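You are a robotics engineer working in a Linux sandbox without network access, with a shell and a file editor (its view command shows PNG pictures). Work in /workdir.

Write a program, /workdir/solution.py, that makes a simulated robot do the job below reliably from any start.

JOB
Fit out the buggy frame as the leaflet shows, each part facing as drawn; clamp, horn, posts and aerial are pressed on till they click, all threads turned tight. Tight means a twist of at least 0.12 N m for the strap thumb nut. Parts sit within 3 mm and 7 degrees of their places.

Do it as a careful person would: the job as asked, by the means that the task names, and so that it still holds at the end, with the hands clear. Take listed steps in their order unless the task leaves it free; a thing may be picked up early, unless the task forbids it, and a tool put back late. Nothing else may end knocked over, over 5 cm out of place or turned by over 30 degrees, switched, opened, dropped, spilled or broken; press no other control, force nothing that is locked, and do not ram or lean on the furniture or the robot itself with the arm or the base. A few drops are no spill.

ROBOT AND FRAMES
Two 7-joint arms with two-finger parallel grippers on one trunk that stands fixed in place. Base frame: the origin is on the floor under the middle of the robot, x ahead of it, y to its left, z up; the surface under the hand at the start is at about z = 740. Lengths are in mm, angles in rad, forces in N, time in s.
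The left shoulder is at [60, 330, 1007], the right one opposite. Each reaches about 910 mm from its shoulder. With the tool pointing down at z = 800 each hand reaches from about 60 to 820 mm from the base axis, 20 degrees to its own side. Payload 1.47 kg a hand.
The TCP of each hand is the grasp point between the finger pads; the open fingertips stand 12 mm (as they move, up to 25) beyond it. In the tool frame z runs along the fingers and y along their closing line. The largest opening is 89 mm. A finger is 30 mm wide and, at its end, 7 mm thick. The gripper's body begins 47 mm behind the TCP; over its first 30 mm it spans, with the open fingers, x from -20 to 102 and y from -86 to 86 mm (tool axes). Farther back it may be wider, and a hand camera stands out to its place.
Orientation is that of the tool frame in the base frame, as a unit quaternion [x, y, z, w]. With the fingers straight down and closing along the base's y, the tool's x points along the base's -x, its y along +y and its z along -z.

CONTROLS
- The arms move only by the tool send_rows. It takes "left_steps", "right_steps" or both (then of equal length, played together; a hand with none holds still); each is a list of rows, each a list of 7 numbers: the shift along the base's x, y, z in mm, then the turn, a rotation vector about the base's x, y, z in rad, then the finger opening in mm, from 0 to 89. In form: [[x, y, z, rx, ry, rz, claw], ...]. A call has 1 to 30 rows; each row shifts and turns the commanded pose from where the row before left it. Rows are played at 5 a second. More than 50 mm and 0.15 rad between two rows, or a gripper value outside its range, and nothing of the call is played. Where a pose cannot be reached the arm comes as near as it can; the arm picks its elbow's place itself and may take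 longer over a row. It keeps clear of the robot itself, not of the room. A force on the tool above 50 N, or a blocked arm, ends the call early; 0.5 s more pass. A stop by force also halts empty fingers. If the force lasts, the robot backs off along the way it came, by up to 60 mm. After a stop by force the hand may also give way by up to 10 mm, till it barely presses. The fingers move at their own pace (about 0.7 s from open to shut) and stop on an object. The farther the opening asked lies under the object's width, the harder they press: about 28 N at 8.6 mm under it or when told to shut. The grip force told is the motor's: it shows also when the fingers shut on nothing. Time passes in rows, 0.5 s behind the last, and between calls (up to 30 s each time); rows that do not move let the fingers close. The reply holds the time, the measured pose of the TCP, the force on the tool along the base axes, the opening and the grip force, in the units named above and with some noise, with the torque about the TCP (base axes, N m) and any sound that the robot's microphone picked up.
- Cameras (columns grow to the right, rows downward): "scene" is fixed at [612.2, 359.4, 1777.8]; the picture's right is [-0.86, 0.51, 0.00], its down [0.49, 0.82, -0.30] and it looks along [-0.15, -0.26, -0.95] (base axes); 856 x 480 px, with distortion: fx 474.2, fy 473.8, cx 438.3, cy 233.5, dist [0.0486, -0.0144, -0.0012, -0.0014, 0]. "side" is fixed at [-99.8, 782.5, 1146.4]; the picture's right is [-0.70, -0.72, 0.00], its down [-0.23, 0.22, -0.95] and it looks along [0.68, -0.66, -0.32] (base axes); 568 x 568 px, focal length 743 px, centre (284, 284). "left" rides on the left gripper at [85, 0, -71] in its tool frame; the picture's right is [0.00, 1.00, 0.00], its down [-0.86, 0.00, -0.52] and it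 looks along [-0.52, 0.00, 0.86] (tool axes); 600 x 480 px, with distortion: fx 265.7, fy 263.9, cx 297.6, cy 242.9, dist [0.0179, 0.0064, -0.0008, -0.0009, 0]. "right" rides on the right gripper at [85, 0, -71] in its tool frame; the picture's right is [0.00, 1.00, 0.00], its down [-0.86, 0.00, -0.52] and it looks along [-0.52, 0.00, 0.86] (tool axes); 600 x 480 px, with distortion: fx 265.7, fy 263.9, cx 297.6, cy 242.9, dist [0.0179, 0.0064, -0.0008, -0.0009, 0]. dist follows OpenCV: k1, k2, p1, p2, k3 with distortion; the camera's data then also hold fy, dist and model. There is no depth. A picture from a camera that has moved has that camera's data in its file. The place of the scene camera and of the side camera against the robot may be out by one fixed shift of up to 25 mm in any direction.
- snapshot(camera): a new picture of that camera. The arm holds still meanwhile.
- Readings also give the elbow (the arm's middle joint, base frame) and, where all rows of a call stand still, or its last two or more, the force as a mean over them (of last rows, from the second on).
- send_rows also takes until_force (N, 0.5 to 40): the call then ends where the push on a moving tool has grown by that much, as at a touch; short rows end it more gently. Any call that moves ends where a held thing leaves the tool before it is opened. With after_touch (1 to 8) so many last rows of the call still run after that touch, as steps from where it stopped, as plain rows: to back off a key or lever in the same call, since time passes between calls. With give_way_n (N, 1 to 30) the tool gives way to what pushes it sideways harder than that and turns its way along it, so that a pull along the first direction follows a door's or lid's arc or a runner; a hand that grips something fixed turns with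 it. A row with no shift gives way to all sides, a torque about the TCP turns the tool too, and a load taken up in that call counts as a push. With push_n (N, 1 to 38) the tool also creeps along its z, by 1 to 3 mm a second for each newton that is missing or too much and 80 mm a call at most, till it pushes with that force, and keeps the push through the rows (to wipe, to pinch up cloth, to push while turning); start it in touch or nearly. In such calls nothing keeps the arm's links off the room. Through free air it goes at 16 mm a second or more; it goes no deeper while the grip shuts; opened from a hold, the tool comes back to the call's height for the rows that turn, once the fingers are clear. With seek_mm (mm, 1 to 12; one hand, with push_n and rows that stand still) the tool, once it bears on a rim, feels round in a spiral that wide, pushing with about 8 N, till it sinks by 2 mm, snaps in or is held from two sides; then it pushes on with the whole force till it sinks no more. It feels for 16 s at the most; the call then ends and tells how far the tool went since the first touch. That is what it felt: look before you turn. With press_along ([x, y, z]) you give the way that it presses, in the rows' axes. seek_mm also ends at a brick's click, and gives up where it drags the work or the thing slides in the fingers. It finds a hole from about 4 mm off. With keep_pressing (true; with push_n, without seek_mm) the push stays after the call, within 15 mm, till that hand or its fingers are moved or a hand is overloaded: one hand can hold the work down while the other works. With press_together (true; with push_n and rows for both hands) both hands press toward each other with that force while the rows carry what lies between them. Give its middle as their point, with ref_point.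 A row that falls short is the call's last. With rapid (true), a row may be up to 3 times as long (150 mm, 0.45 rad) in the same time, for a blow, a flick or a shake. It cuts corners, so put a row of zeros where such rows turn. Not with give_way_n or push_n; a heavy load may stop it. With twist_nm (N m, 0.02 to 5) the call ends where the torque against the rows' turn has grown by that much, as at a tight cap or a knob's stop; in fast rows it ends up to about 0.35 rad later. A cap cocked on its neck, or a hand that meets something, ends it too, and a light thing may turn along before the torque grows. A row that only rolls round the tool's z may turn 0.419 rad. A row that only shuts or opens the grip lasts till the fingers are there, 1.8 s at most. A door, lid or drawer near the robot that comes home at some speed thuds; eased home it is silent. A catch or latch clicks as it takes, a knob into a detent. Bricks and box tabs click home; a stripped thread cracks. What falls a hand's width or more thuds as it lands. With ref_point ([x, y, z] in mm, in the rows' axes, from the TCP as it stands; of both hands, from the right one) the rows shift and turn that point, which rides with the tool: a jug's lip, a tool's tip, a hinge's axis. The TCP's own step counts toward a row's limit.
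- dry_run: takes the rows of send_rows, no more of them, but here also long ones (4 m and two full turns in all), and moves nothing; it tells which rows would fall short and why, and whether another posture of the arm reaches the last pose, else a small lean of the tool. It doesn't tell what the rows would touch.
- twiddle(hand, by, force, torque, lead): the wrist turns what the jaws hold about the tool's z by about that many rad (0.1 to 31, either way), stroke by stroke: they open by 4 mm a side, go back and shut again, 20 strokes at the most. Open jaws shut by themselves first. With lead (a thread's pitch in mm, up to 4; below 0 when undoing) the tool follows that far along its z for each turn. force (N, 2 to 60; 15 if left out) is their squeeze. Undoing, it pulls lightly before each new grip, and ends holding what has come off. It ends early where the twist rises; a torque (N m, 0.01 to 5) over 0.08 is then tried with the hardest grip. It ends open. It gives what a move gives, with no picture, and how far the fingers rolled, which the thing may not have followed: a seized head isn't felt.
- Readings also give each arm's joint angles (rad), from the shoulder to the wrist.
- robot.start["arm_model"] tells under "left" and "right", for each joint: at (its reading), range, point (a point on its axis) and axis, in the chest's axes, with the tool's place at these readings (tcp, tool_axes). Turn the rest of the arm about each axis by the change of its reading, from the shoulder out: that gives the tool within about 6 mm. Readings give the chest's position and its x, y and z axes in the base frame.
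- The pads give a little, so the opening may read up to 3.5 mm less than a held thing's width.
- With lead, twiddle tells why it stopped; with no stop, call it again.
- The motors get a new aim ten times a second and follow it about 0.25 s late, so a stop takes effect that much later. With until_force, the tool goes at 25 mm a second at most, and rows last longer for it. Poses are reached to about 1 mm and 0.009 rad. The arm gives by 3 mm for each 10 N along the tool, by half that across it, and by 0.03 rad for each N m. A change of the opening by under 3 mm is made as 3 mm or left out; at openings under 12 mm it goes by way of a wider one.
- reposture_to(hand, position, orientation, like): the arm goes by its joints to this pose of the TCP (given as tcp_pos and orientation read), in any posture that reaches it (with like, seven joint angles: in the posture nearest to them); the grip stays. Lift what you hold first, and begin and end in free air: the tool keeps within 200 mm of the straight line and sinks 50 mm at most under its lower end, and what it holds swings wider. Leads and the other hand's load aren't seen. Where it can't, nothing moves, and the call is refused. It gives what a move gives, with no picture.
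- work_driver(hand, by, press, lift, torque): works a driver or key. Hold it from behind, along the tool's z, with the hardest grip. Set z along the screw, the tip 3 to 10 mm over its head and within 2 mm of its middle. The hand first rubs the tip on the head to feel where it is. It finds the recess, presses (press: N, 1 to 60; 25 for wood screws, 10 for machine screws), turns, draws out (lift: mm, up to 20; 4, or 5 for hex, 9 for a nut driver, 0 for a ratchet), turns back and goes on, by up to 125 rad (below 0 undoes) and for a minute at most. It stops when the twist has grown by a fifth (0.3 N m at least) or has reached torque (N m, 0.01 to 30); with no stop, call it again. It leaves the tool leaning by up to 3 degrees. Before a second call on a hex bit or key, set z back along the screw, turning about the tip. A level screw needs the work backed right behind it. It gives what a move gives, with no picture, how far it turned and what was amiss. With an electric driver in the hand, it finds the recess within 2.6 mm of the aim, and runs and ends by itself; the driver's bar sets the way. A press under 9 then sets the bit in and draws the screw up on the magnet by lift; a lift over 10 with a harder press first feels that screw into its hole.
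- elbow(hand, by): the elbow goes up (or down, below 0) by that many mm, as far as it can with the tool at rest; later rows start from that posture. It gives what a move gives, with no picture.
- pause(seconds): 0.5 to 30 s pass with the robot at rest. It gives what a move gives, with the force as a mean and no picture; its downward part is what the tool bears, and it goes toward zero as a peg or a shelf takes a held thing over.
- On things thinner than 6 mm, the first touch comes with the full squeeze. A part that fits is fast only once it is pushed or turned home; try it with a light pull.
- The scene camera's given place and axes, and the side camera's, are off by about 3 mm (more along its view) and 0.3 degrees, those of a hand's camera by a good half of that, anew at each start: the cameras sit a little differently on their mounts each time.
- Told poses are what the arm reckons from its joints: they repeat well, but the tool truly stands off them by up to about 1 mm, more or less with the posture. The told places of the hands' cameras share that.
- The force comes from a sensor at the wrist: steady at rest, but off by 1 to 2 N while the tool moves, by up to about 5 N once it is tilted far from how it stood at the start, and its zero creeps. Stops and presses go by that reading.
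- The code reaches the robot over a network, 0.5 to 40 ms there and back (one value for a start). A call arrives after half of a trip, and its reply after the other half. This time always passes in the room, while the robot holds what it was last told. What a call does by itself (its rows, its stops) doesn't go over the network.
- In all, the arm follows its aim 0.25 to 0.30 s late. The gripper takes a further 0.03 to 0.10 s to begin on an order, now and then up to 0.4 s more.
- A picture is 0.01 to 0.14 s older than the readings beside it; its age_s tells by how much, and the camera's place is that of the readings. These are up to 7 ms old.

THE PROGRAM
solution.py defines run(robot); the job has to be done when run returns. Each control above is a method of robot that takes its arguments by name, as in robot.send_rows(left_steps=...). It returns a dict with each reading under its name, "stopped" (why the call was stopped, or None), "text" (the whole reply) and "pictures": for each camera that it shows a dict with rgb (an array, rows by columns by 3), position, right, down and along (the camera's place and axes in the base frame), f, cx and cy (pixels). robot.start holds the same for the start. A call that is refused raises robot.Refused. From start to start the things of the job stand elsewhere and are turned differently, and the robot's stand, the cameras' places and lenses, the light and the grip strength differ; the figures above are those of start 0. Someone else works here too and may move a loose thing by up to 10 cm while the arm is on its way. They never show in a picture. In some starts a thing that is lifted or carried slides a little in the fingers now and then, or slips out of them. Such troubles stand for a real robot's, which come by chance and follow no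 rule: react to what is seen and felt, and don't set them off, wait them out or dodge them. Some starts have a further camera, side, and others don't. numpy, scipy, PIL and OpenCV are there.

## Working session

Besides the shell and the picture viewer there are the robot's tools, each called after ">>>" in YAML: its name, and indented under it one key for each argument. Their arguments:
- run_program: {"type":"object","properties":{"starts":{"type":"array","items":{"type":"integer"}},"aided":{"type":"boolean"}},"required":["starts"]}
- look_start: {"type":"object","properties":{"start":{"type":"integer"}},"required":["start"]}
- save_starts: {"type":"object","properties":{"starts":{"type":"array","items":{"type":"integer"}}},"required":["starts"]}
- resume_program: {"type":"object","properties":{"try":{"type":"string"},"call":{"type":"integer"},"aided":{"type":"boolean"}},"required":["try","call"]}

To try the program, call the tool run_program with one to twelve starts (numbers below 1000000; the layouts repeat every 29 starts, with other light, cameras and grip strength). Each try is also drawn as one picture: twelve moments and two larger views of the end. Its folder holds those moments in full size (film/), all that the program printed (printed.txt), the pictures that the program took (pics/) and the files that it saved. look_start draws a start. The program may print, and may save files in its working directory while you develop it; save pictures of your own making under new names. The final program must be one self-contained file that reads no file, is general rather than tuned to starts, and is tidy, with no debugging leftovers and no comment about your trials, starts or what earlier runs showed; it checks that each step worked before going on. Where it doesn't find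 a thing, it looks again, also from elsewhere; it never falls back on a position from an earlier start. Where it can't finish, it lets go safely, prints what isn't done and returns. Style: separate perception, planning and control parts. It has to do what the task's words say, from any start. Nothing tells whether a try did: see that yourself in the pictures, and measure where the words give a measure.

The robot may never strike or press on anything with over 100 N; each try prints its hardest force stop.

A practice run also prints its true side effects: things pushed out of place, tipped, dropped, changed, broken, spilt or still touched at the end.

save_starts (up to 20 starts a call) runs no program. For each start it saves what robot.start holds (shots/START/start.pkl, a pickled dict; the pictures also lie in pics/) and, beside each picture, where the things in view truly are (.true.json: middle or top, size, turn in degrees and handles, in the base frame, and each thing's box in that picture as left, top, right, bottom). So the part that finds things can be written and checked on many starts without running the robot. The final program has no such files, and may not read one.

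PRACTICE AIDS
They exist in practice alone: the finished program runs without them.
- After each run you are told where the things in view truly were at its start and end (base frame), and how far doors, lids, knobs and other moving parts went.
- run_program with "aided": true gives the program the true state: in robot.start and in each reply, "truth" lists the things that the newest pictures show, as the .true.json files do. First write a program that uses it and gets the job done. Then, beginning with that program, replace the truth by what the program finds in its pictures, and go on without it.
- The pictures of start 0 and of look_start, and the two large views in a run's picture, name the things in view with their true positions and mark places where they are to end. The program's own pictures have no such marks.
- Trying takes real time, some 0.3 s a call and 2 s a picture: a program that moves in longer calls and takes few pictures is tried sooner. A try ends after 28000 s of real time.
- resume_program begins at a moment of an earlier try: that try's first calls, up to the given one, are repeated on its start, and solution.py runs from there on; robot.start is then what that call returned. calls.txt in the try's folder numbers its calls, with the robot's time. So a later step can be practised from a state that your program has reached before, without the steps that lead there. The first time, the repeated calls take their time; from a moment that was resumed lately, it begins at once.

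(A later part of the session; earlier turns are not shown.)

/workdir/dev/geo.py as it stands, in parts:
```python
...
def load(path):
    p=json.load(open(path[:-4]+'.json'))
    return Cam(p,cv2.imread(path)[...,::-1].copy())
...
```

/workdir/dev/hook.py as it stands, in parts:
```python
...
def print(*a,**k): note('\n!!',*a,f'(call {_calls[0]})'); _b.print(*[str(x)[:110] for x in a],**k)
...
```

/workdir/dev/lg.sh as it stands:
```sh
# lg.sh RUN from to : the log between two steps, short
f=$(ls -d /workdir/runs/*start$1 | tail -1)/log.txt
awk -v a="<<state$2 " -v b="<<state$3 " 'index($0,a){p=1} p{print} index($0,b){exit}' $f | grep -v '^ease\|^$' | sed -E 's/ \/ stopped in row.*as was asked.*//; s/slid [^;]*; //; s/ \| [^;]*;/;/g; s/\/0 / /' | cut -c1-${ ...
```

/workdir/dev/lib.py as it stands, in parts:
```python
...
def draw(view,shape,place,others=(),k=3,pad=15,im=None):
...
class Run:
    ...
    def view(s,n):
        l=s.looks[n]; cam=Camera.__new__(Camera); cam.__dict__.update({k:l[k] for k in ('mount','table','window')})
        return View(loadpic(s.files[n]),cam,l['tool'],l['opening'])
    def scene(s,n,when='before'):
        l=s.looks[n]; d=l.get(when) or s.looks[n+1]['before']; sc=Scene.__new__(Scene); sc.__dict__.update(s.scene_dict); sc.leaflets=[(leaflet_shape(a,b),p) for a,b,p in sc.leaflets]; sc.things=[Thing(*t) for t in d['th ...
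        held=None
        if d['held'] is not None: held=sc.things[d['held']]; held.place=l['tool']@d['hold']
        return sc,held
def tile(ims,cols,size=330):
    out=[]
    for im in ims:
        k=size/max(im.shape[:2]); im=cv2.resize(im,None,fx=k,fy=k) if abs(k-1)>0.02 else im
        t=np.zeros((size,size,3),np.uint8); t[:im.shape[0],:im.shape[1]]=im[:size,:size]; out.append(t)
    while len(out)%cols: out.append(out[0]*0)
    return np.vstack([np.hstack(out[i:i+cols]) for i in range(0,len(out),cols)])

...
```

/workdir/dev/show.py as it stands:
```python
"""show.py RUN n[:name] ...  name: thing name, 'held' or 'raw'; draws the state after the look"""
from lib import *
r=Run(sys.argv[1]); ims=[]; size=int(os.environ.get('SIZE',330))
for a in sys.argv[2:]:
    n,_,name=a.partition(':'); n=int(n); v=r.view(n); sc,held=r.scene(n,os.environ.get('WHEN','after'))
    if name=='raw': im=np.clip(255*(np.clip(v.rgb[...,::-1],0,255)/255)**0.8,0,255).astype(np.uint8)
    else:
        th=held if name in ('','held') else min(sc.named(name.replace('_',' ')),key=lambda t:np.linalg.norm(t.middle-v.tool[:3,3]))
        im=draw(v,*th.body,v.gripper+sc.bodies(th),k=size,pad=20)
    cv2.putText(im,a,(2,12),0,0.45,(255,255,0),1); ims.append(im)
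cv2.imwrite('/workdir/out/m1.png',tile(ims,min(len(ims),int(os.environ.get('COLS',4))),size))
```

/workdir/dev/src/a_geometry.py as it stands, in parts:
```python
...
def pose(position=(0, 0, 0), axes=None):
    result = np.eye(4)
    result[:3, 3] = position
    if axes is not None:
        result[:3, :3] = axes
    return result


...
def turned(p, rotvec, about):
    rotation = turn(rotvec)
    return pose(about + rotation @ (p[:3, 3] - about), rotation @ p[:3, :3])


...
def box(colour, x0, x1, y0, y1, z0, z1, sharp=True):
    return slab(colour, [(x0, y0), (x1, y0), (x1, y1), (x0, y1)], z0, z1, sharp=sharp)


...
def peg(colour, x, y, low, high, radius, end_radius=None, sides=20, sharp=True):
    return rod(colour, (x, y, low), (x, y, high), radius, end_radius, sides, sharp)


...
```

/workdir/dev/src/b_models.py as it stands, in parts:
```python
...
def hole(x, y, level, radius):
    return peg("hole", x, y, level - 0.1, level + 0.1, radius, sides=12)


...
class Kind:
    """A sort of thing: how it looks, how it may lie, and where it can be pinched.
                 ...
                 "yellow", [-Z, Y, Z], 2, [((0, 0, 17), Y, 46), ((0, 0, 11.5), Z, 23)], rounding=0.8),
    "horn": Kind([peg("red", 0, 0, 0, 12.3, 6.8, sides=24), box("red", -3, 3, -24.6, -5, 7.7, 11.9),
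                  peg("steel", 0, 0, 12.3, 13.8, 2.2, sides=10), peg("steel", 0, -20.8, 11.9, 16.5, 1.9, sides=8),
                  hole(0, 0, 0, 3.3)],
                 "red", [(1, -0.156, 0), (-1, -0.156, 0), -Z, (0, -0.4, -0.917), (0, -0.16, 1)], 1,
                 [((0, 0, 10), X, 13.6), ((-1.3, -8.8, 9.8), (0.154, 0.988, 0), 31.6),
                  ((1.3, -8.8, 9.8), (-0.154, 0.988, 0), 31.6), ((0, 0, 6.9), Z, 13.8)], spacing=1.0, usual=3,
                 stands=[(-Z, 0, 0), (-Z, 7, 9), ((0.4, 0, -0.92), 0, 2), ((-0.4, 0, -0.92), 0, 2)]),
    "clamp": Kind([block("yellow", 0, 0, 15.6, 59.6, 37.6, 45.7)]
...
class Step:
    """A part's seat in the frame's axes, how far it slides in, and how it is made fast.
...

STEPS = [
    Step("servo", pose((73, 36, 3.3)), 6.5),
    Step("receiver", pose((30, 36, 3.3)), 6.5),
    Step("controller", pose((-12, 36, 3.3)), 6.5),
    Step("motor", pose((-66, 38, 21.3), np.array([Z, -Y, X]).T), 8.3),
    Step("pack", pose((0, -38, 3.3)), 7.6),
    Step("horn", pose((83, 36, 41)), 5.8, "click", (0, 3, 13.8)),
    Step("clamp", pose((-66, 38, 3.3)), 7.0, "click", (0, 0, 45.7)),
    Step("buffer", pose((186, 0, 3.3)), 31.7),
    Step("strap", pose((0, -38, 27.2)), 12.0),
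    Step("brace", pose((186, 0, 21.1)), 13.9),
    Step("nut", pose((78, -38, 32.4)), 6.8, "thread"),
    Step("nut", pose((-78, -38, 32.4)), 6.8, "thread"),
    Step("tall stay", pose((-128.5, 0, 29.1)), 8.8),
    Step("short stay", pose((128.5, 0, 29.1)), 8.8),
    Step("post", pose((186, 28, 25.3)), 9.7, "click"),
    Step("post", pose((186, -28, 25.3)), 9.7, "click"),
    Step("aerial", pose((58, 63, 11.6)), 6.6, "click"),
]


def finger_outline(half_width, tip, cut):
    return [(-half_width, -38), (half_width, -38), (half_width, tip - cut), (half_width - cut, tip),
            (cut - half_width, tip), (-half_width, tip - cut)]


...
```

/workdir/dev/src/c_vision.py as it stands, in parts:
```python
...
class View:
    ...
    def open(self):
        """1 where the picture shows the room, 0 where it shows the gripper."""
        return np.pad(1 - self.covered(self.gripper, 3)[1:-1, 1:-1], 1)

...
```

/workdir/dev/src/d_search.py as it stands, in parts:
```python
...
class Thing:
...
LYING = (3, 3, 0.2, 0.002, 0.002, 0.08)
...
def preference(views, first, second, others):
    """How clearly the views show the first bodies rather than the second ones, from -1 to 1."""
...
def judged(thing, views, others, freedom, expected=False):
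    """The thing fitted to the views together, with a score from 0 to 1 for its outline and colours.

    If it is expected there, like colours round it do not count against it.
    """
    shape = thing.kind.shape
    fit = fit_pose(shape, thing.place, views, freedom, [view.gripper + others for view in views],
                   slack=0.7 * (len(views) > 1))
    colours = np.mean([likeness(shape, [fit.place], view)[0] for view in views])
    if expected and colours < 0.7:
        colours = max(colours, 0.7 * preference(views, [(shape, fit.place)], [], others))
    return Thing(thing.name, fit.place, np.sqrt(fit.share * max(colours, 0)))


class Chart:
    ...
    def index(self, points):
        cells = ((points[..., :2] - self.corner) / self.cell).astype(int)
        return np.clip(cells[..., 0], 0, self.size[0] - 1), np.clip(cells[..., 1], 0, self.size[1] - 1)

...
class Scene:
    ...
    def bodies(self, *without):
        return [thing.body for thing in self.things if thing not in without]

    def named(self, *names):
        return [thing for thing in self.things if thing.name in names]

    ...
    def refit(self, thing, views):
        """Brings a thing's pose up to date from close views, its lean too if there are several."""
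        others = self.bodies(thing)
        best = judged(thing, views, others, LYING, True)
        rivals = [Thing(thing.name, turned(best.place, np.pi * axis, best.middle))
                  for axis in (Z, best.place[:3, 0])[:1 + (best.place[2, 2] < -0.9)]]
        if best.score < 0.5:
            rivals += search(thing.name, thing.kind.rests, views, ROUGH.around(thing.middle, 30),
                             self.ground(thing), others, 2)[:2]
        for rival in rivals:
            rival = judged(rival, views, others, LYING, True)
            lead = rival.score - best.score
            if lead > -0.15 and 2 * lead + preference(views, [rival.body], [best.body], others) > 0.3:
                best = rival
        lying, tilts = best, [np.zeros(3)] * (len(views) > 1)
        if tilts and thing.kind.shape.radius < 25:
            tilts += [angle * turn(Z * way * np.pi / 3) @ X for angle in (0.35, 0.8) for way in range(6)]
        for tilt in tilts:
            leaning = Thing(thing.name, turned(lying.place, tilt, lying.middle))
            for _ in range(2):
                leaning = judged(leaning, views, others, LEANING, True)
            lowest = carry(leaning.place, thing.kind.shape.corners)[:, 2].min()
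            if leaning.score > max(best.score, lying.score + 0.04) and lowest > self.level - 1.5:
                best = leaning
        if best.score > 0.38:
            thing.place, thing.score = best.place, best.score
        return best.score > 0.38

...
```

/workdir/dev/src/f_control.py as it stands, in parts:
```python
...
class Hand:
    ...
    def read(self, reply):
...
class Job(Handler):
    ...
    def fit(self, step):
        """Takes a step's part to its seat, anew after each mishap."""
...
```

```bash
cd /workdir; W=250 bash dev/lg.sh 122 11 12; W=250 bash dev/lg.sh 124 5 6; python3 - <<'E'
import pickle,numpy as np
np.set_printoptions(suppress=True,precision=2,linewidth=200)
d=pickle.load(open('/workdir/runs/029_start119/state9.pkl','rb'))
for s,h in d['hands'].items():
    r=h['reply']; print(s,h['parked'],r[s+'_tcp_pos'],r[s+'_joint angles'],r[s+'_elbow'])
E
```

```text
<<state11 call 490 clock 1121.4 real 1171 cpu 95>>
#137 lying 0.94 -0.2 -0.0 0.1; TRUE [ 0.7 -0.1 -0. ] tilt 0/0 yaw -89.0/92
== tall stay: right w5.0 last True square True cost 8.5 t=1142.4 [30, 30] grip 4.8 False
#138 firm 1.00/59 0.3 0.1 -0.0; TRUE [0.7 0.1 0.1] tilt 0 yaw -88.0/-88
#139 frame 0.75/410 -1.4 1.2 -0.2; firm 1.00/55 0.2 -0.1 -0.0; TRUE [-0.2  0.1 -0.7] tilt 1 yaw -89.0/-89
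#140 frame 0.68/439 0.1 0.4 -0.0; firm 0.96/47 -0.1 0.1 -0.0; TRUE [-0.6 -0.5  0.5] tilt 0/1 yaw -89.0/-89
#141 frame 0.69/442 -0.2 -0.1 -0.0; firm 0.96/54 0.1 -0.1 -0.0; TRUE [ 0.6 -0.2 -0.3] tilt 2/2 yaw -89.0/-89
#142 frame 0.68/444 0.1 0.1 -0.0; firm 0.94/54 -0.0 -0.1 -0.0; TRUE [-0.5 -0.5  0. ] tilt 0/2 yaw -89.0/-89
down [0.3 0.6 1. ] [1.5, -1.7, 1.1]
#143 frame 0.72/457 -0.3 0.2 -0.1; seated 0.85 -0.0 -6.0 0.0; TRUE [ 0.  -3.5  0.7] tilt 7/0 yaw -89.0/91
#144 seated 0.89 -0.2 -3.9 0.5; TRUE [-0.1 -1.4  0.5] tilt 7/4 yaw -89.0/91
!! tall stay: the tall stay is not home (call 517)
#145 #146 studied 0.75 -0.2 -0.6 0.1; TRUE [ 0.  -0.8  0.4] tilt 7/4 yaw -89.0/91
#147 lying 0.91 0.7 -0.6 0.0; TRUE [-0.7 -0.3  0.4] tilt 7/4 yaw -89.0/91
== tall stay: left w5.0 last True square True cost 1.4 t=1185.8 [4, 0] grip 4.8 False
#148 firm 0.89/54 -0.5 -0.1 -0.0; TRUE [-0.2  0.6  0.2] tilt 5/5 yaw -89.0/91
#149 frame 0.62/391 1.6 -0.4 -0.3; firm 1.00/51 0.2 0.0 -0.1; TRUE [-0.5  0.4  0.5] tilt 0 yaw 91.0/-89
#150 frame 0.51/427 -0.4 -0.1 -0.0; firm 0.91/53 1.9 0.1 -0.0; TRUE [1.7 0.5 0.6] tilt 1/3 yaw 91.0/-89
#151 frame 0.45/441 0.2 -0.1 0.0; firm 0.93/54 0.5 -0.0 -0.0; TRUE [3.3 1.2 0.1] tilt 4/1 yaw 91.0/-89
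down [ 0.2 -0.4  8.5] [0.0, 0.1, 0.3]
sought [-3.9 -4.4  1.6]
#152 frame 0.71/432 1.5 -4.4 -0.2; seated 0.87 0.2 0.0 0.0; TRUE [-1.   0.5  1.1] tilt 0/0 yaw 91.0/-89
<<state12 call 545 clock 1222.8 real 1278 cpu 101>>
<<state5 call 201 clock 335.8 real 373 cpu 49>>
#61 lying 0.59 -0.7 1.6 0.1; TRUE [-0.5  0.4  0.1] tilt 90/90 yaw 162.0/162
== clamp: left w59.6 last False square True cost 10.9 t=346.2 [0, 0] grip 60.0 False
#62 firm 0.76/204 -1.3 -0.1 0.1; TRUE [ 0.5 -0.5  0.4] tilt 90/91 yaw 69.0/162
#63 firm 0.64/204 -0.1 -0.0 0.1; TRUE [-0.3  0.3  0.4] tilt 89/90 yaw 165.0/-1
put True [-0.7  0.2  0.2]
#64 #65 rests 0.65 [-1. -0.  0.] TRUE [ 0.4 -0.1  0.3] tilt 90/90 yaw 0.0/0
#66 lying 0.59 0.8 -0.1 -0.0; TRUE [-0.4  0.   0.3] tilt 90/90 yaw 0.0/0
== clamp: left w59.6 last True square True cost 9.6 t=379.9 [50, 40] grip 60.0 False
#67 firm 0.85/193 0.6 -0.0 0.1; TRUE [-0.7 -0.2  0.3] tilt 90/88 yaw 2.0/0
#68 frame 0.70/210 -0.2 -0.7 -0.6; firm 0.64/165 0.5 -0.1 0.0; TRUE [ 0.5  0.1 -0.6] tilt 3/1 yaw 90.0/-90
#69 frame 0.44/91 -0.4 0.4 0.0; firm 0.53/92 1.0 -0.2 0.0; TRUE [ 0.  -0.4  0.3] tilt 4/1 yaw 89.0/-90
#70 frame 0.49/95 0.2 -0.7 0.0; firm 0.56/81 -0.3 0.0 0.0; TRUE [-0.2 -0.9 -0.1] tilt 5 yaw 89.0/-90
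#71 frame 0.48/96 0.1 -0.1 -0.0; firm 0.58/90 0.1 -0.0 0.0; TRUE [ 0.1 -0.6  0. ] tilt 5 yaw 89.0/-90
down [-0.3 -0.7  5.1] [-0.3, -0.5, -0.7]
sought [-2.1 -3.4  0.5]
#72 frame 0.40/141 -1.0 -1.4 -0.1; seated 0.66 -0.2 -3.8 0.1; TRUE [0.1 1.2 0.4] tilt 0/0 yaw 92.0/-87
#73 seated 0.72 -0.5 -2.8 0.1; TRUE [0.4 0.3 0.4] tilt 0/0 yaw 92.0/-87
#74 frame 0.62/539 -0.8 -2.8 0.0; TRUE [0.4 0.3 0.4] tilt 0 yaw 92.0/-87
!! clamp: the clamp is not home (call 254)
#75 #76 studied 0.66 0.1 0.5 -0.0; TRUE [ 0.4 -0.2  0.4] tilt 0/0 yaw 92.0/-87
#77 lying 0.66 -0.0 -0.2 -0.1; TRUE [0.4 0.  0.5] tilt 0/0 yaw 92.0/-88
== clamp: left w59.6 last True square True cost 2.2 t=443.2 [0, 0] grip 60.0 False
#78 firm 0.53/177 -0.6 0.2 0.0; TRUE [ 0.7 -0.4  0.7] tilt 0/2 yaw 92.0/-88
#79 frame 0.74/503 0.5 0.5 -0.4; firm 0.55/186 -0.3 -0.0 0.1; TRUE [ 0.6 -0.9  1.7] tilt 1/1 yaw 93.0/-88
#80 frame 0.75/497 0.0 -0.1 -0.0; firm 0.51/187 -0.1 -0.0 0.1; TRUE [-0.  -1.2  1.4] tilt 0/1 yaw 93.0/-87
down [0.1 0.3 0.5] [-0.1, 0.3, 0.9]
#81 frame 0.74/513 -0.3 -0.2 -0.2; seated 0.69 0.3 -0.2 -0.1; TRUE [0.2 0.3 1.2] tilt 0/0 yaw 93.0/-88
on crown [0.9 0.  1.8]
press [-0.7  0.2 -1.2] [-8.4, 4.8, 30.8] True
pressed True [0.5 0.2 0.7]
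#82 frame 0.73/542 0.4 0.1 0.0; TRUE [0.1 0.  0.5] tilt 0 yaw 93.0/-88
<<state6 call 291 clock 478.6 real 502 cpu 57>>
left False [531.2, -79.6, 852.9] [-2.059, -0.696, 2.644, 1.47, 0.365, 1.072, -2.634] [187.0, 145.2, 1202.0]
right True [329.5, -490.8, 1000.7] [-0.634, -0.562, 0.079, 2.454, 0.044, 1.25, 3.06] [-28.1, -260.9, 1283.0]
```

```bash
cd /workdir; python3 - <<'E'
import pickle,glob,numpy as np
np.set_printoptions(suppress=True,precision=2,linewidth=200)
for d in sorted(glob.glob('runs/029*')):
    L,_,st=pickle.load(open(d+'/looks.pkl','rb'))
    q=np.array([l['angles'] for l in L])
    print(d[-3:],'max|q3|',np.abs(q[:,2]).max(),'n>1:',(np.abs(q[:,2])>1).sum(),'of',len(q),'elbow calls',open(d+'/calls.txt').read().count('elbow'))
    if d.endswith('119'):
        for n,l in enumerate(L):
            if n>55: print(n,l['side'],l['tool'][:3,3].round(),l['angles'])
print(np.array(st['arm_model']['left']['range']).T)
E
ls runs/029_start119; sed -n '1,3p' runs/029_start119/printed.txt
```

```text
116 max|q3| 0.578 n>1: 0 of 58 elbow calls 5
117 max|q3| 0.665 n>1: 0 of 93 elbow calls 6
118 max|q3| 0.613 n>1: 0 of 89 elbow calls 5
119 max|q3| 2.69 n>1: 32 of 72 elbow calls 35
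56 left [530. -83. 828.] [-2.04 -0.74  2.63  1.49  0.39  1.02  0.5 ]
57 left [530. -82. 806.] [-2.06 -0.76  2.67  1.5   0.39  0.97  0.5 ]
58 left [532. -83. 806.] [-2.06 -0.77  2.66  1.5   0.39  0.97  0.5 ]
59 left [530. -83. 806.] [-2.06 -0.76  2.66  1.5   0.39  0.97  0.5 ]
60 left [530. -83. 831.] [-2.02 -0.74  2.6   1.49  0.41  1.03  0.49]
61 left [362.  -4. 833.] [-1.41 -0.23  2.24  2.29  0.28  0.73  2.11]
62 left [362.  -4. 817.] [-1.41 -0.28  2.24  2.3   0.34  0.69  2.07]
63 left [491. 107. 836.] [-2.13 -0.27  2.59  2.16  0.2   0.75 -1.24]
64 left [493. 107. 836.] [-1.79 -0.39  2.22  2.13  0.43  0.82  1.74]
65 left [493. 105. 815.] [-1.82 -0.44  2.26  2.13  0.5   0.79  1.69]
66 left [493. 106. 860.] [-1.72 -0.36  2.14  2.1   0.41  0.89  1.75]
67 left [297. -19. 831.] [-1.44 -0.08  2.41  2.4   0.09  0.68  2.12]
68 left [298. -19. 815.] [-1.47 -0.13  2.45  2.41  0.15  0.64  2.09]
69 left [532. -79. 832.] [-2.09 -0.72  2.69  1.49  0.35  1.02 -2.64]
70 left [531. -80. 809.] [-2.09 -0.75  2.69  1.5   0.37  0.98 -2.64]
71 left [531. -80. 853.] [-2.06 -0.7   2.64  1.47  0.36  1.07 -2.63]
120 max|q3| 1.101 n>1: 1 of 133 elbow calls 17
121 max|q3| 1.052 n>1: 3 of 153 elbow calls 9
122 max|q3| 1.101 n>1: 2 of 173 elbow calls 16
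123 max|q3| 0.937 n>1: 0 of 136 elbow calls 8
124 max|q3| 0.705 n>1: 0 of 141 elbow calls 11
125 max|q3| 0.66 n>1: 0 of 149 elbow calls 12
[[-3.05 -2.02 -3.05 -0.05 -3.05 -1.66 -3.05]
 [ 3.05  2.06  3.05  3.16  3.05  3.11  3.05]]
calls.txt
film
film.png
log.txt
looks.pkl
pics
printed.txt
solution.py
state0.pkl
state1.pkl
state2.pkl
state3.pkl
state4.pkl
state5.pkl
state6.pkl
state7.pkl
state8.pkl
state9.pkl
stateS.pkl
strap: the strap slid in the fingers
nut: the left hand fell short
nut: the left hand fell short
```

```bash
cd /workdir; export OMP_NUM_THREADS=1 OPENBLAS_NUM_THREADS=1; SIZE=400 COLS=4 python3 dev/show.py 029_start118 50 51 55 56 58:horn 62:horn 64 76:horn
```

```text
(no output)
```

View /workdir/out/m1.png

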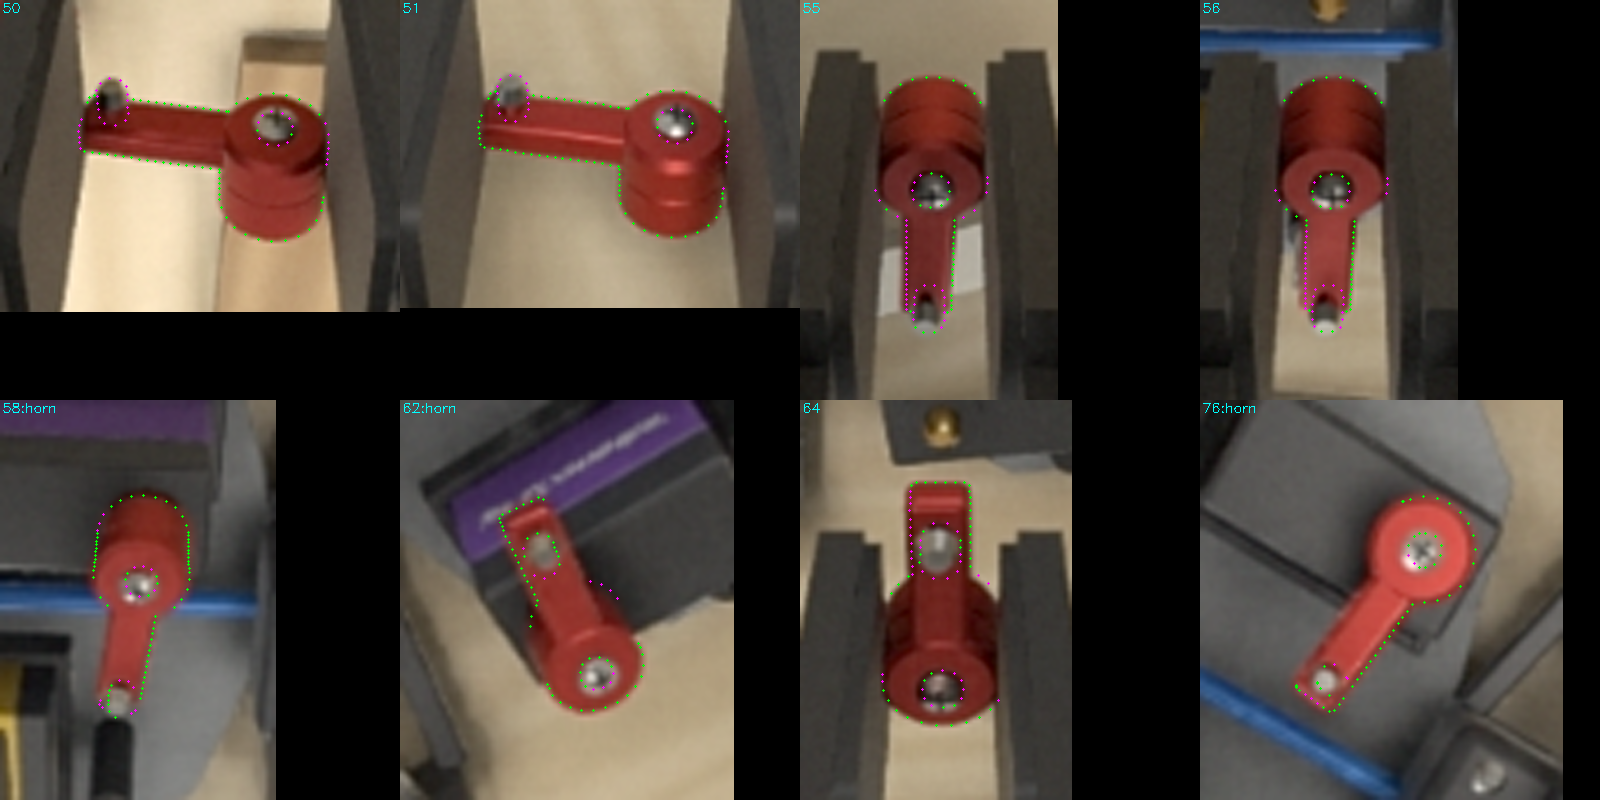

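```bash
cd /workdir; for s in 119 120 121 122 124 125; do echo "--- $s"; W=130 bash dev/lg.sh $s 4 5 | sed -E 's/frame [^;]*; //' | grep -B1 -A7 '^down' | grep -v 'studied\|lying\|^--\|^<<\|^eased'; done; python3 - <<'E'
import pickle
L=pickle.load(open('/workdir/runs/029_start122/looks.pkl','rb'))[0]
print([t for t in L[-1]['truth'] if 'horn' in t['name'] or 'nut' in t['name']])
E
```

```text
--- 119
#45 firm 0.68/84 -0.2 -0.2 -0.0; TRUE [-0.2 -1.  -0.3] tilt 1 yaw -90.0/-90
down [-0.2 -0.1  2.3] [-0.1, -0.5, 0.9]
#46 seated 0.78 0.1 -0.6 -0.0; TRUE [-0.2 -1.  -0.1] tilt 0/0 yaw -88.0/-88
on crown [0.1 0.4 0.8]
press [ 0.5 -0.1 -2. ] [-3.0, 1.7, 33.6] True
pressed True [ 0.1 -0.4 -0.4]
#47 TRUE [-0.5 -1.6  1.2] tilt 0 yaw -89.0/-90
--- 120
#58 firm 0.54/78 0.0 -0.1 -0.0; TRUE [ 0.  -1.3 -0.1] tilt 2/1 yaw -90.0/-90
down [ 0.7 -0.4  3.7] [-0.2, 0.5, 0.7]
#59 seated 0.76 1.2 -0.7 -0.0; TRUE [-0.5 -0.3 -1. ] tilt 0/0 yaw -86.0/-88
on crown [ 0.6 -0.5  1.7]
press [ 0.4  0.1 -1.9] [-3.0, 3.5, 33.8] True
pressed True [ 1.3 -0.4  0.3]
#60 TRUE [ 1.8 -1.2  1.7] tilt 0 yaw -87.0/-91
--- 121
#56 firm 0.70/86 0.1 -0.0 0.0; TRUE [-0.7  0.3  0. ] tilt 1/1 yaw -89.0/-90
down [0.6 0.1 2.5] [-0.7, 0.6, 1.3]
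#57 seated 0.77 0.4 -0.5 -0.0; TRUE [-0.2  0.8  0.1] tilt 0/0 yaw -89.0/-89
on crown [-0.5  0.2  1.1]
press [ 0.1  0.2 -1.6] [-5.5, -1.3, 33.1] True
pressed True [-0.9  0.9 -0. ]
#58 TRUE [-1.   0.   1.4] tilt 0 yaw -89.0/-90
--- 122
#74 firm 0.45/78 0.1 -0.2 -0.0; TRUE [1.4 0.1 1.7] tilt 2 yaw -88.0/-89
down [0.  0.5 5.1] [0.5, -0.1, 0.4]
sought [ 0.3 -2.3  1.9]
#75 seated 0.78 0.3 -2.8 0.0; TRUE [ 0.5 -0.1  1.2] tilt 0/0 yaw -82.0/-81
#76 seated 0.77 0.7 -2.4 0.1; TRUE [-0.1 -0.5  1.2] tilt 0/0 yaw -82.0/-82
#77 TRUE [-0.1 -0.5  1.2] tilt 0 yaw -82.0/-82
!! horn: the horn is not home (call 260)
#84 firm 0.49/84 -0.2 0.0 -0.0; TRUE [0.5 0.7 0.9] tilt 2 yaw -89.0/-90
down [0.4 0.2 5.5] [0.3, -0.3, 0.7]
sought [-0.1 -5.8  3.4]
#85 seated 0.44 -1.0 -0.7 0.0; TRUE [ 2.5 -6.  -0.8] tilt 6/0 yaw -47.0/-89
#86 seated 0.75 5.8 -3.7 -0.3; TRUE [-0.3 -0.2  0.5] tilt 6/9 yaw -47.0/-47
#87 TRUE [-0.3 -0.2  0.5] tilt 6/9 yaw -47.0/-47
!! horn: the horn is not home (call 290)
#94 firm 0.48/86 0.0 -0.0 0.0; TRUE [ 0.  -0.4 -0.2] tilt 4 yaw -89.0/-88
down [ 0.5 -0.7  3.7] [0.1, -0.6, 0.2]
#95 seated 0.76 -0.6 -0.5 -0.0; TRUE [ 0.2  0.5 -1.6] tilt 6/0 yaw -94.0/-92
on crown [1.1 0.9 0.3]
press [ 0.  -0.2 -1.9] [-3.8, -4.7, 35.8] True
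pressed True [ 0.7  0.6 -0.7]
#96 TRUE [-0.3 -1.   1.4] tilt 0 yaw -93.0/-88
--- 124
#58 firm 0.62/91 0.0 -0.0 -0.0; TRUE [-0.1 -1.8 -1.1] tilt 2/1 yaw -89.0/-90
down [0.1 0.6 2.7] [-0.1, 0.2, 0.9]
#59 seated 0.77 0.2 -0.1 0.0; TRUE [-0.6 -1.  -0.8] tilt 0/0 yaw -89.0/-89
on crown [-0.1  0.   0.8]
press [ 0.1  0.  -1.8] [-3.5, -0.8, 21.8] True
pressed True [-0.2  0.2 -0.5]
#60 TRUE [-0.3 -0.1  0.8] tilt 0 yaw -90.0/-90
--- 125
#61 firm 0.64/80 0.3 -0.3 -0.0; TRUE [ 1.9 -0.  -1. ] tilt 2/1 yaw -91.0/-90
down [-0.5  0.7  3.3] [-0.1, 0.3, 0.4]
#62 seated 0.77 -0.7 0.1 0.0; TRUE [ 1.1  0.2 -1.2] tilt 6/0 yaw -90.0/-91
on crown [0.2 0.3 1.2]
press [-0.1  0.2 -1.7] [-5.7, -2.1, 30.3] True
pressed True [0.2 0.2 0.2]
#63 TRUE [0.3 1.1 2.1] tilt 0 yaw -91.0/-90
[{'name': 'strap thumb nut', 'centre': [596.0, -15.0, 779.0], 'size': [22.0, 21.0, 12.0], 'yaw': 63.0, 'tilt': 0, 'foot_top_z': [773.0, 785.0]}, {'name': 'strap thumb nut', 'centre': [591.0, 141.0, 779.0], 'size': [22.0, 21.0, 12.0], 'yaw': 43.0, 'tilt': 0, 'foot_top_z': [773.0, 785.0]}, {'name': 'servo horn', 'centre': [662.0, -17.0, 791.0], 'size': [14.0, 32.0, 17.0], 'yaw': -93.0, 'tilt': 0, 'foot_top_z': [782.0, 799.0]}]
```

```bash
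cd /workdir; export OMP_NUM_THREADS=1 OPENBLAS_NUM_THREADS=1; python3 - <<'E'
import pickle
L=pickle.load(open('/workdir/runs/029_start124/looks.pkl','rb'))[0]
for t in L[-1]['truth']: print(t['name'],t['size'],t['foot_top_z'])
E
cat > dev/t_flip.py <<'E'
from lib import *
r=Run('029_start117')
for ns in ((19,20),(21,22),(24,25)):
    views=[r.view(n) for n in ns]; sc,_=r.scene(ns[-1],'after'); th=sc.named('receiver')[0] if sc.named('receiver') else r.scene(ns[-1],'before')[0].named('receiver')[0]
    others=sc.bodies(th)
    best=judged(th,views,others,LYING,True); riv=judged(Thing(th.name,turned(best.place,np.pi*best.place[:3,0],best.middle)),views,others,LYING,True)
    print(best.place[2,2],best.score,riv.score,preference(views,[riv.body],[best.body],others))
ims=[draw(v,*riv.body,v.gripper+others,k=330,pad=20) for v in views]
cv2.imwrite('/workdir/out/m1.png',tile(ims,2,330))
E
python3 dev/t_flip.py
```

```text
buggy motor [63.0, 36.0, 36.0] [740.0, 783.0]
speed controller [34.0, 32.0, 23.0] [744.0, 767.0]
receiver [26.0, 30.0, 18.0] [744.0, 762.0]
steering servo [40.0, 20.0, 44.0] [744.0, 787.0]
drive pack [132.0, 46.0, 23.0] [744.0, 767.0]
pack strap [176.0, 18.0, 18.0] [767.0, 785.0]
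front buffer [41.0, 124.0, 18.0] [744.0, 762.0]
buffer brace [24.0, 90.0, 16.0] [762.0, 778.0]
short red damper stay [5.0, 84.0, 38.0] [770.0, 808.0]
tall blue damper stay [5.0, 84.0, 52.0] [770.0, 822.0]
motor clamp [16.0, 60.0, 46.0] [744.0, 790.0]
strap thumb nut [22.0, 21.0, 12.0] [773.0, 785.0]
body post [14.0, 14.0, 60.0] [767.0, 827.0]
strap thumb nut [22.0, 21.0, 12.0] [773.0, 785.0]
body post [14.0, 14.0, 60.0] [767.0, 827.0]
servo horn [14.0, 32.0, 17.0] [782.0, 799.0]
-0.9999998796729438 0.8908535986531685 0.8185955372234921 -0.0005243245928810051
-0.9999998763610488 0.8788587895627653 0.8183547878858441 0.159943351390213
-0.9999999409904129 0.8863785132930532 0.8150766067809456 -0.026371467996210957
```

View /workdir/out/m1.png

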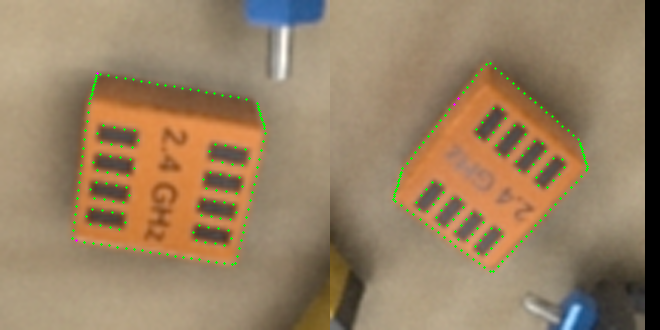

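```bash
cd /workdir; python3 - <<'E'
def sub(p,a,b,n=1):
    s=open(p).read(); assert s.count(a)>=1,(p,a); open(p,'w').write(s.replace(a,b) if n==0 else s.replace(a,b,n))
def between(p,a,b,new):
    s=open(p).read(); i=s.index(a); j=s.index(b,i); open(p,'w').write(s[:i]+new+s[j:])
M='dev/src/b_models.py'; S='dev/src/d_search.py'; P='dev/src/e_planning.py'; C='dev/src/f_control.py'
between(M,'STEPS = [','\n\n\ndef finger_outline','''STEPS = [
    Step("servo", pose((73, 36, 3.9)), 6.2),
    Step("receiver", pose((30, 36, 3.9)), 6.2),
    Step("controller", pose((-12, 36, 3.9)), 6.2),
    Step("motor", pose((-66, 38, 21.7), np.array([Z, -Y, X]).T), 8.0),
    Step("pack", pose((0, -38, 3.9)), 7.3),
    Step("horn", pose((83, 36, 41.6)), 5.6, "click", (0, 3, 13.8)),
    Step("clamp", pose((-66, 38, 3.9)), 6.5, "click", (0, 0, 45.7)),
    Step("buffer", pose((186, 0, 3.9)), 31.2),
    Step("strap", pose((0, -38, 27.3)), 12.0),
    Step("brace", pose((186, 0, 21.8)), 13.3),
    Step("nut", pose((78, -38, 32.7)), 7.0, "thread"),
    Step("nut", pose((-78, -38, 32.7)), 7.0, "thread"),
    Step("tall stay", pose((-128.5, 0, 29.9)), 8.2),
    Step("short stay", pose((128.5, 0, 29.9)), 8.2),
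    Step("post", pose((186, 28, 26.7)), 8.4, "click"),
    Step("post", pose((186, -28, 26.7)), 8.4, "click"),
    Step("aerial", pose((58, 63, 11.6)), 6.6, "click"),
]''')
between(M,'    "horn": Kind(','                 "red", [(1, -0.156','''    "horn": Kind([peg("red", 0, 0, 0, 12.3, 6.9, sides=24), box("red", -3, 3, -24.6, -5, 7.7, 11.9),
                  peg("steel", 0, 0, 12.3, 13.8, 2.2, sides=10, sharp=False),
                  peg("steel", 0, -20.8, 11.9, 16.5, 1.9, sides=8, sharp=False), hole(0, 0, 0, 3.3)],
''')
sub(M,'spacing=1.0, usual=3,','spacing=1.0, usual=3,\n                 rounding=0.5,')
sub(S,'''    return Thing(thing.name, fit.place, np.sqrt(fit.share * max(colours, 0)))
''','''    odds = 0.85 if fit.place[2, 2] < -0.9 else 1.0  # a plain underside fits almost any face
    return Thing(thing.name, fit.place, odds * np.sqrt(fit.share * max(colours, 0)))
''')
sub(S,'''            if lead > -0.15 and 2 * lead + preference(views, [rival.body], [best.body], others) > 0.3:
''','''            needed = 0.3 * (best.place[2, 2] > -0.9)
            if lead > -0.15 and 2 * lead + preference(views, [rival.body], [best.body], others) > needed:
''')
E
grep -n "needed" dev/src/d_search.py; grep -n '"horn": Kind' -A9 dev/src/b_models.py
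```

```text
353:            needed = 0.3 * (best.place[2, 2] > -0.9)
354:            if lead > -0.15 and 2 * lead + preference(views, [rival.body], [best.body], others) > needed:
141:    "horn": Kind([peg("red", 0, 0, 0, 12.3, 6.9, sides=24), box("red", -3, 3, -24.6, -5, 7.7, 11.9),
142-                  peg("steel", 0, 0, 12.3, 13.8, 2.2, sides=10, sharp=False),
143-                  peg("steel", 0, -20.8, 11.9, 16.5, 1.9, sides=8, sharp=False), hole(0, 0, 0, 3.3)],
144-                 "red", [(1, -0.156, 0), (-1, -0.156, 0), -Z, (0, -0.4, -0.917), (0, -0.16, 1)], 1,
145-                 [((0, 0, 10), X, 13.6), ((-1.3, -8.8, 9.8), (0.154, 0.988, 0), 31.6),
146-                  ((1.3, -8.8, 9.8), (-0.154, 0.988, 0), 31.6), ((0, 0, 6.9), Z, 13.8)], spacing=1.0, usual=3,
147-                 rounding=0.5,
148-                 stands=[(-Z, 0, 0), (-Z, 7, 9), ((0.4, 0, -0.92), 0, 2), ((-0.4, 0, -0.92), 0, 2)]),
149-    "clamp": Kind([block("yellow", 0, 0, 15.6, 59.6, 37.6, 45.7)]
150-                  + [block("yellow", 0, y, 15.6, 7.6, 0.3, 37.6) for y in (26, -26)],
```

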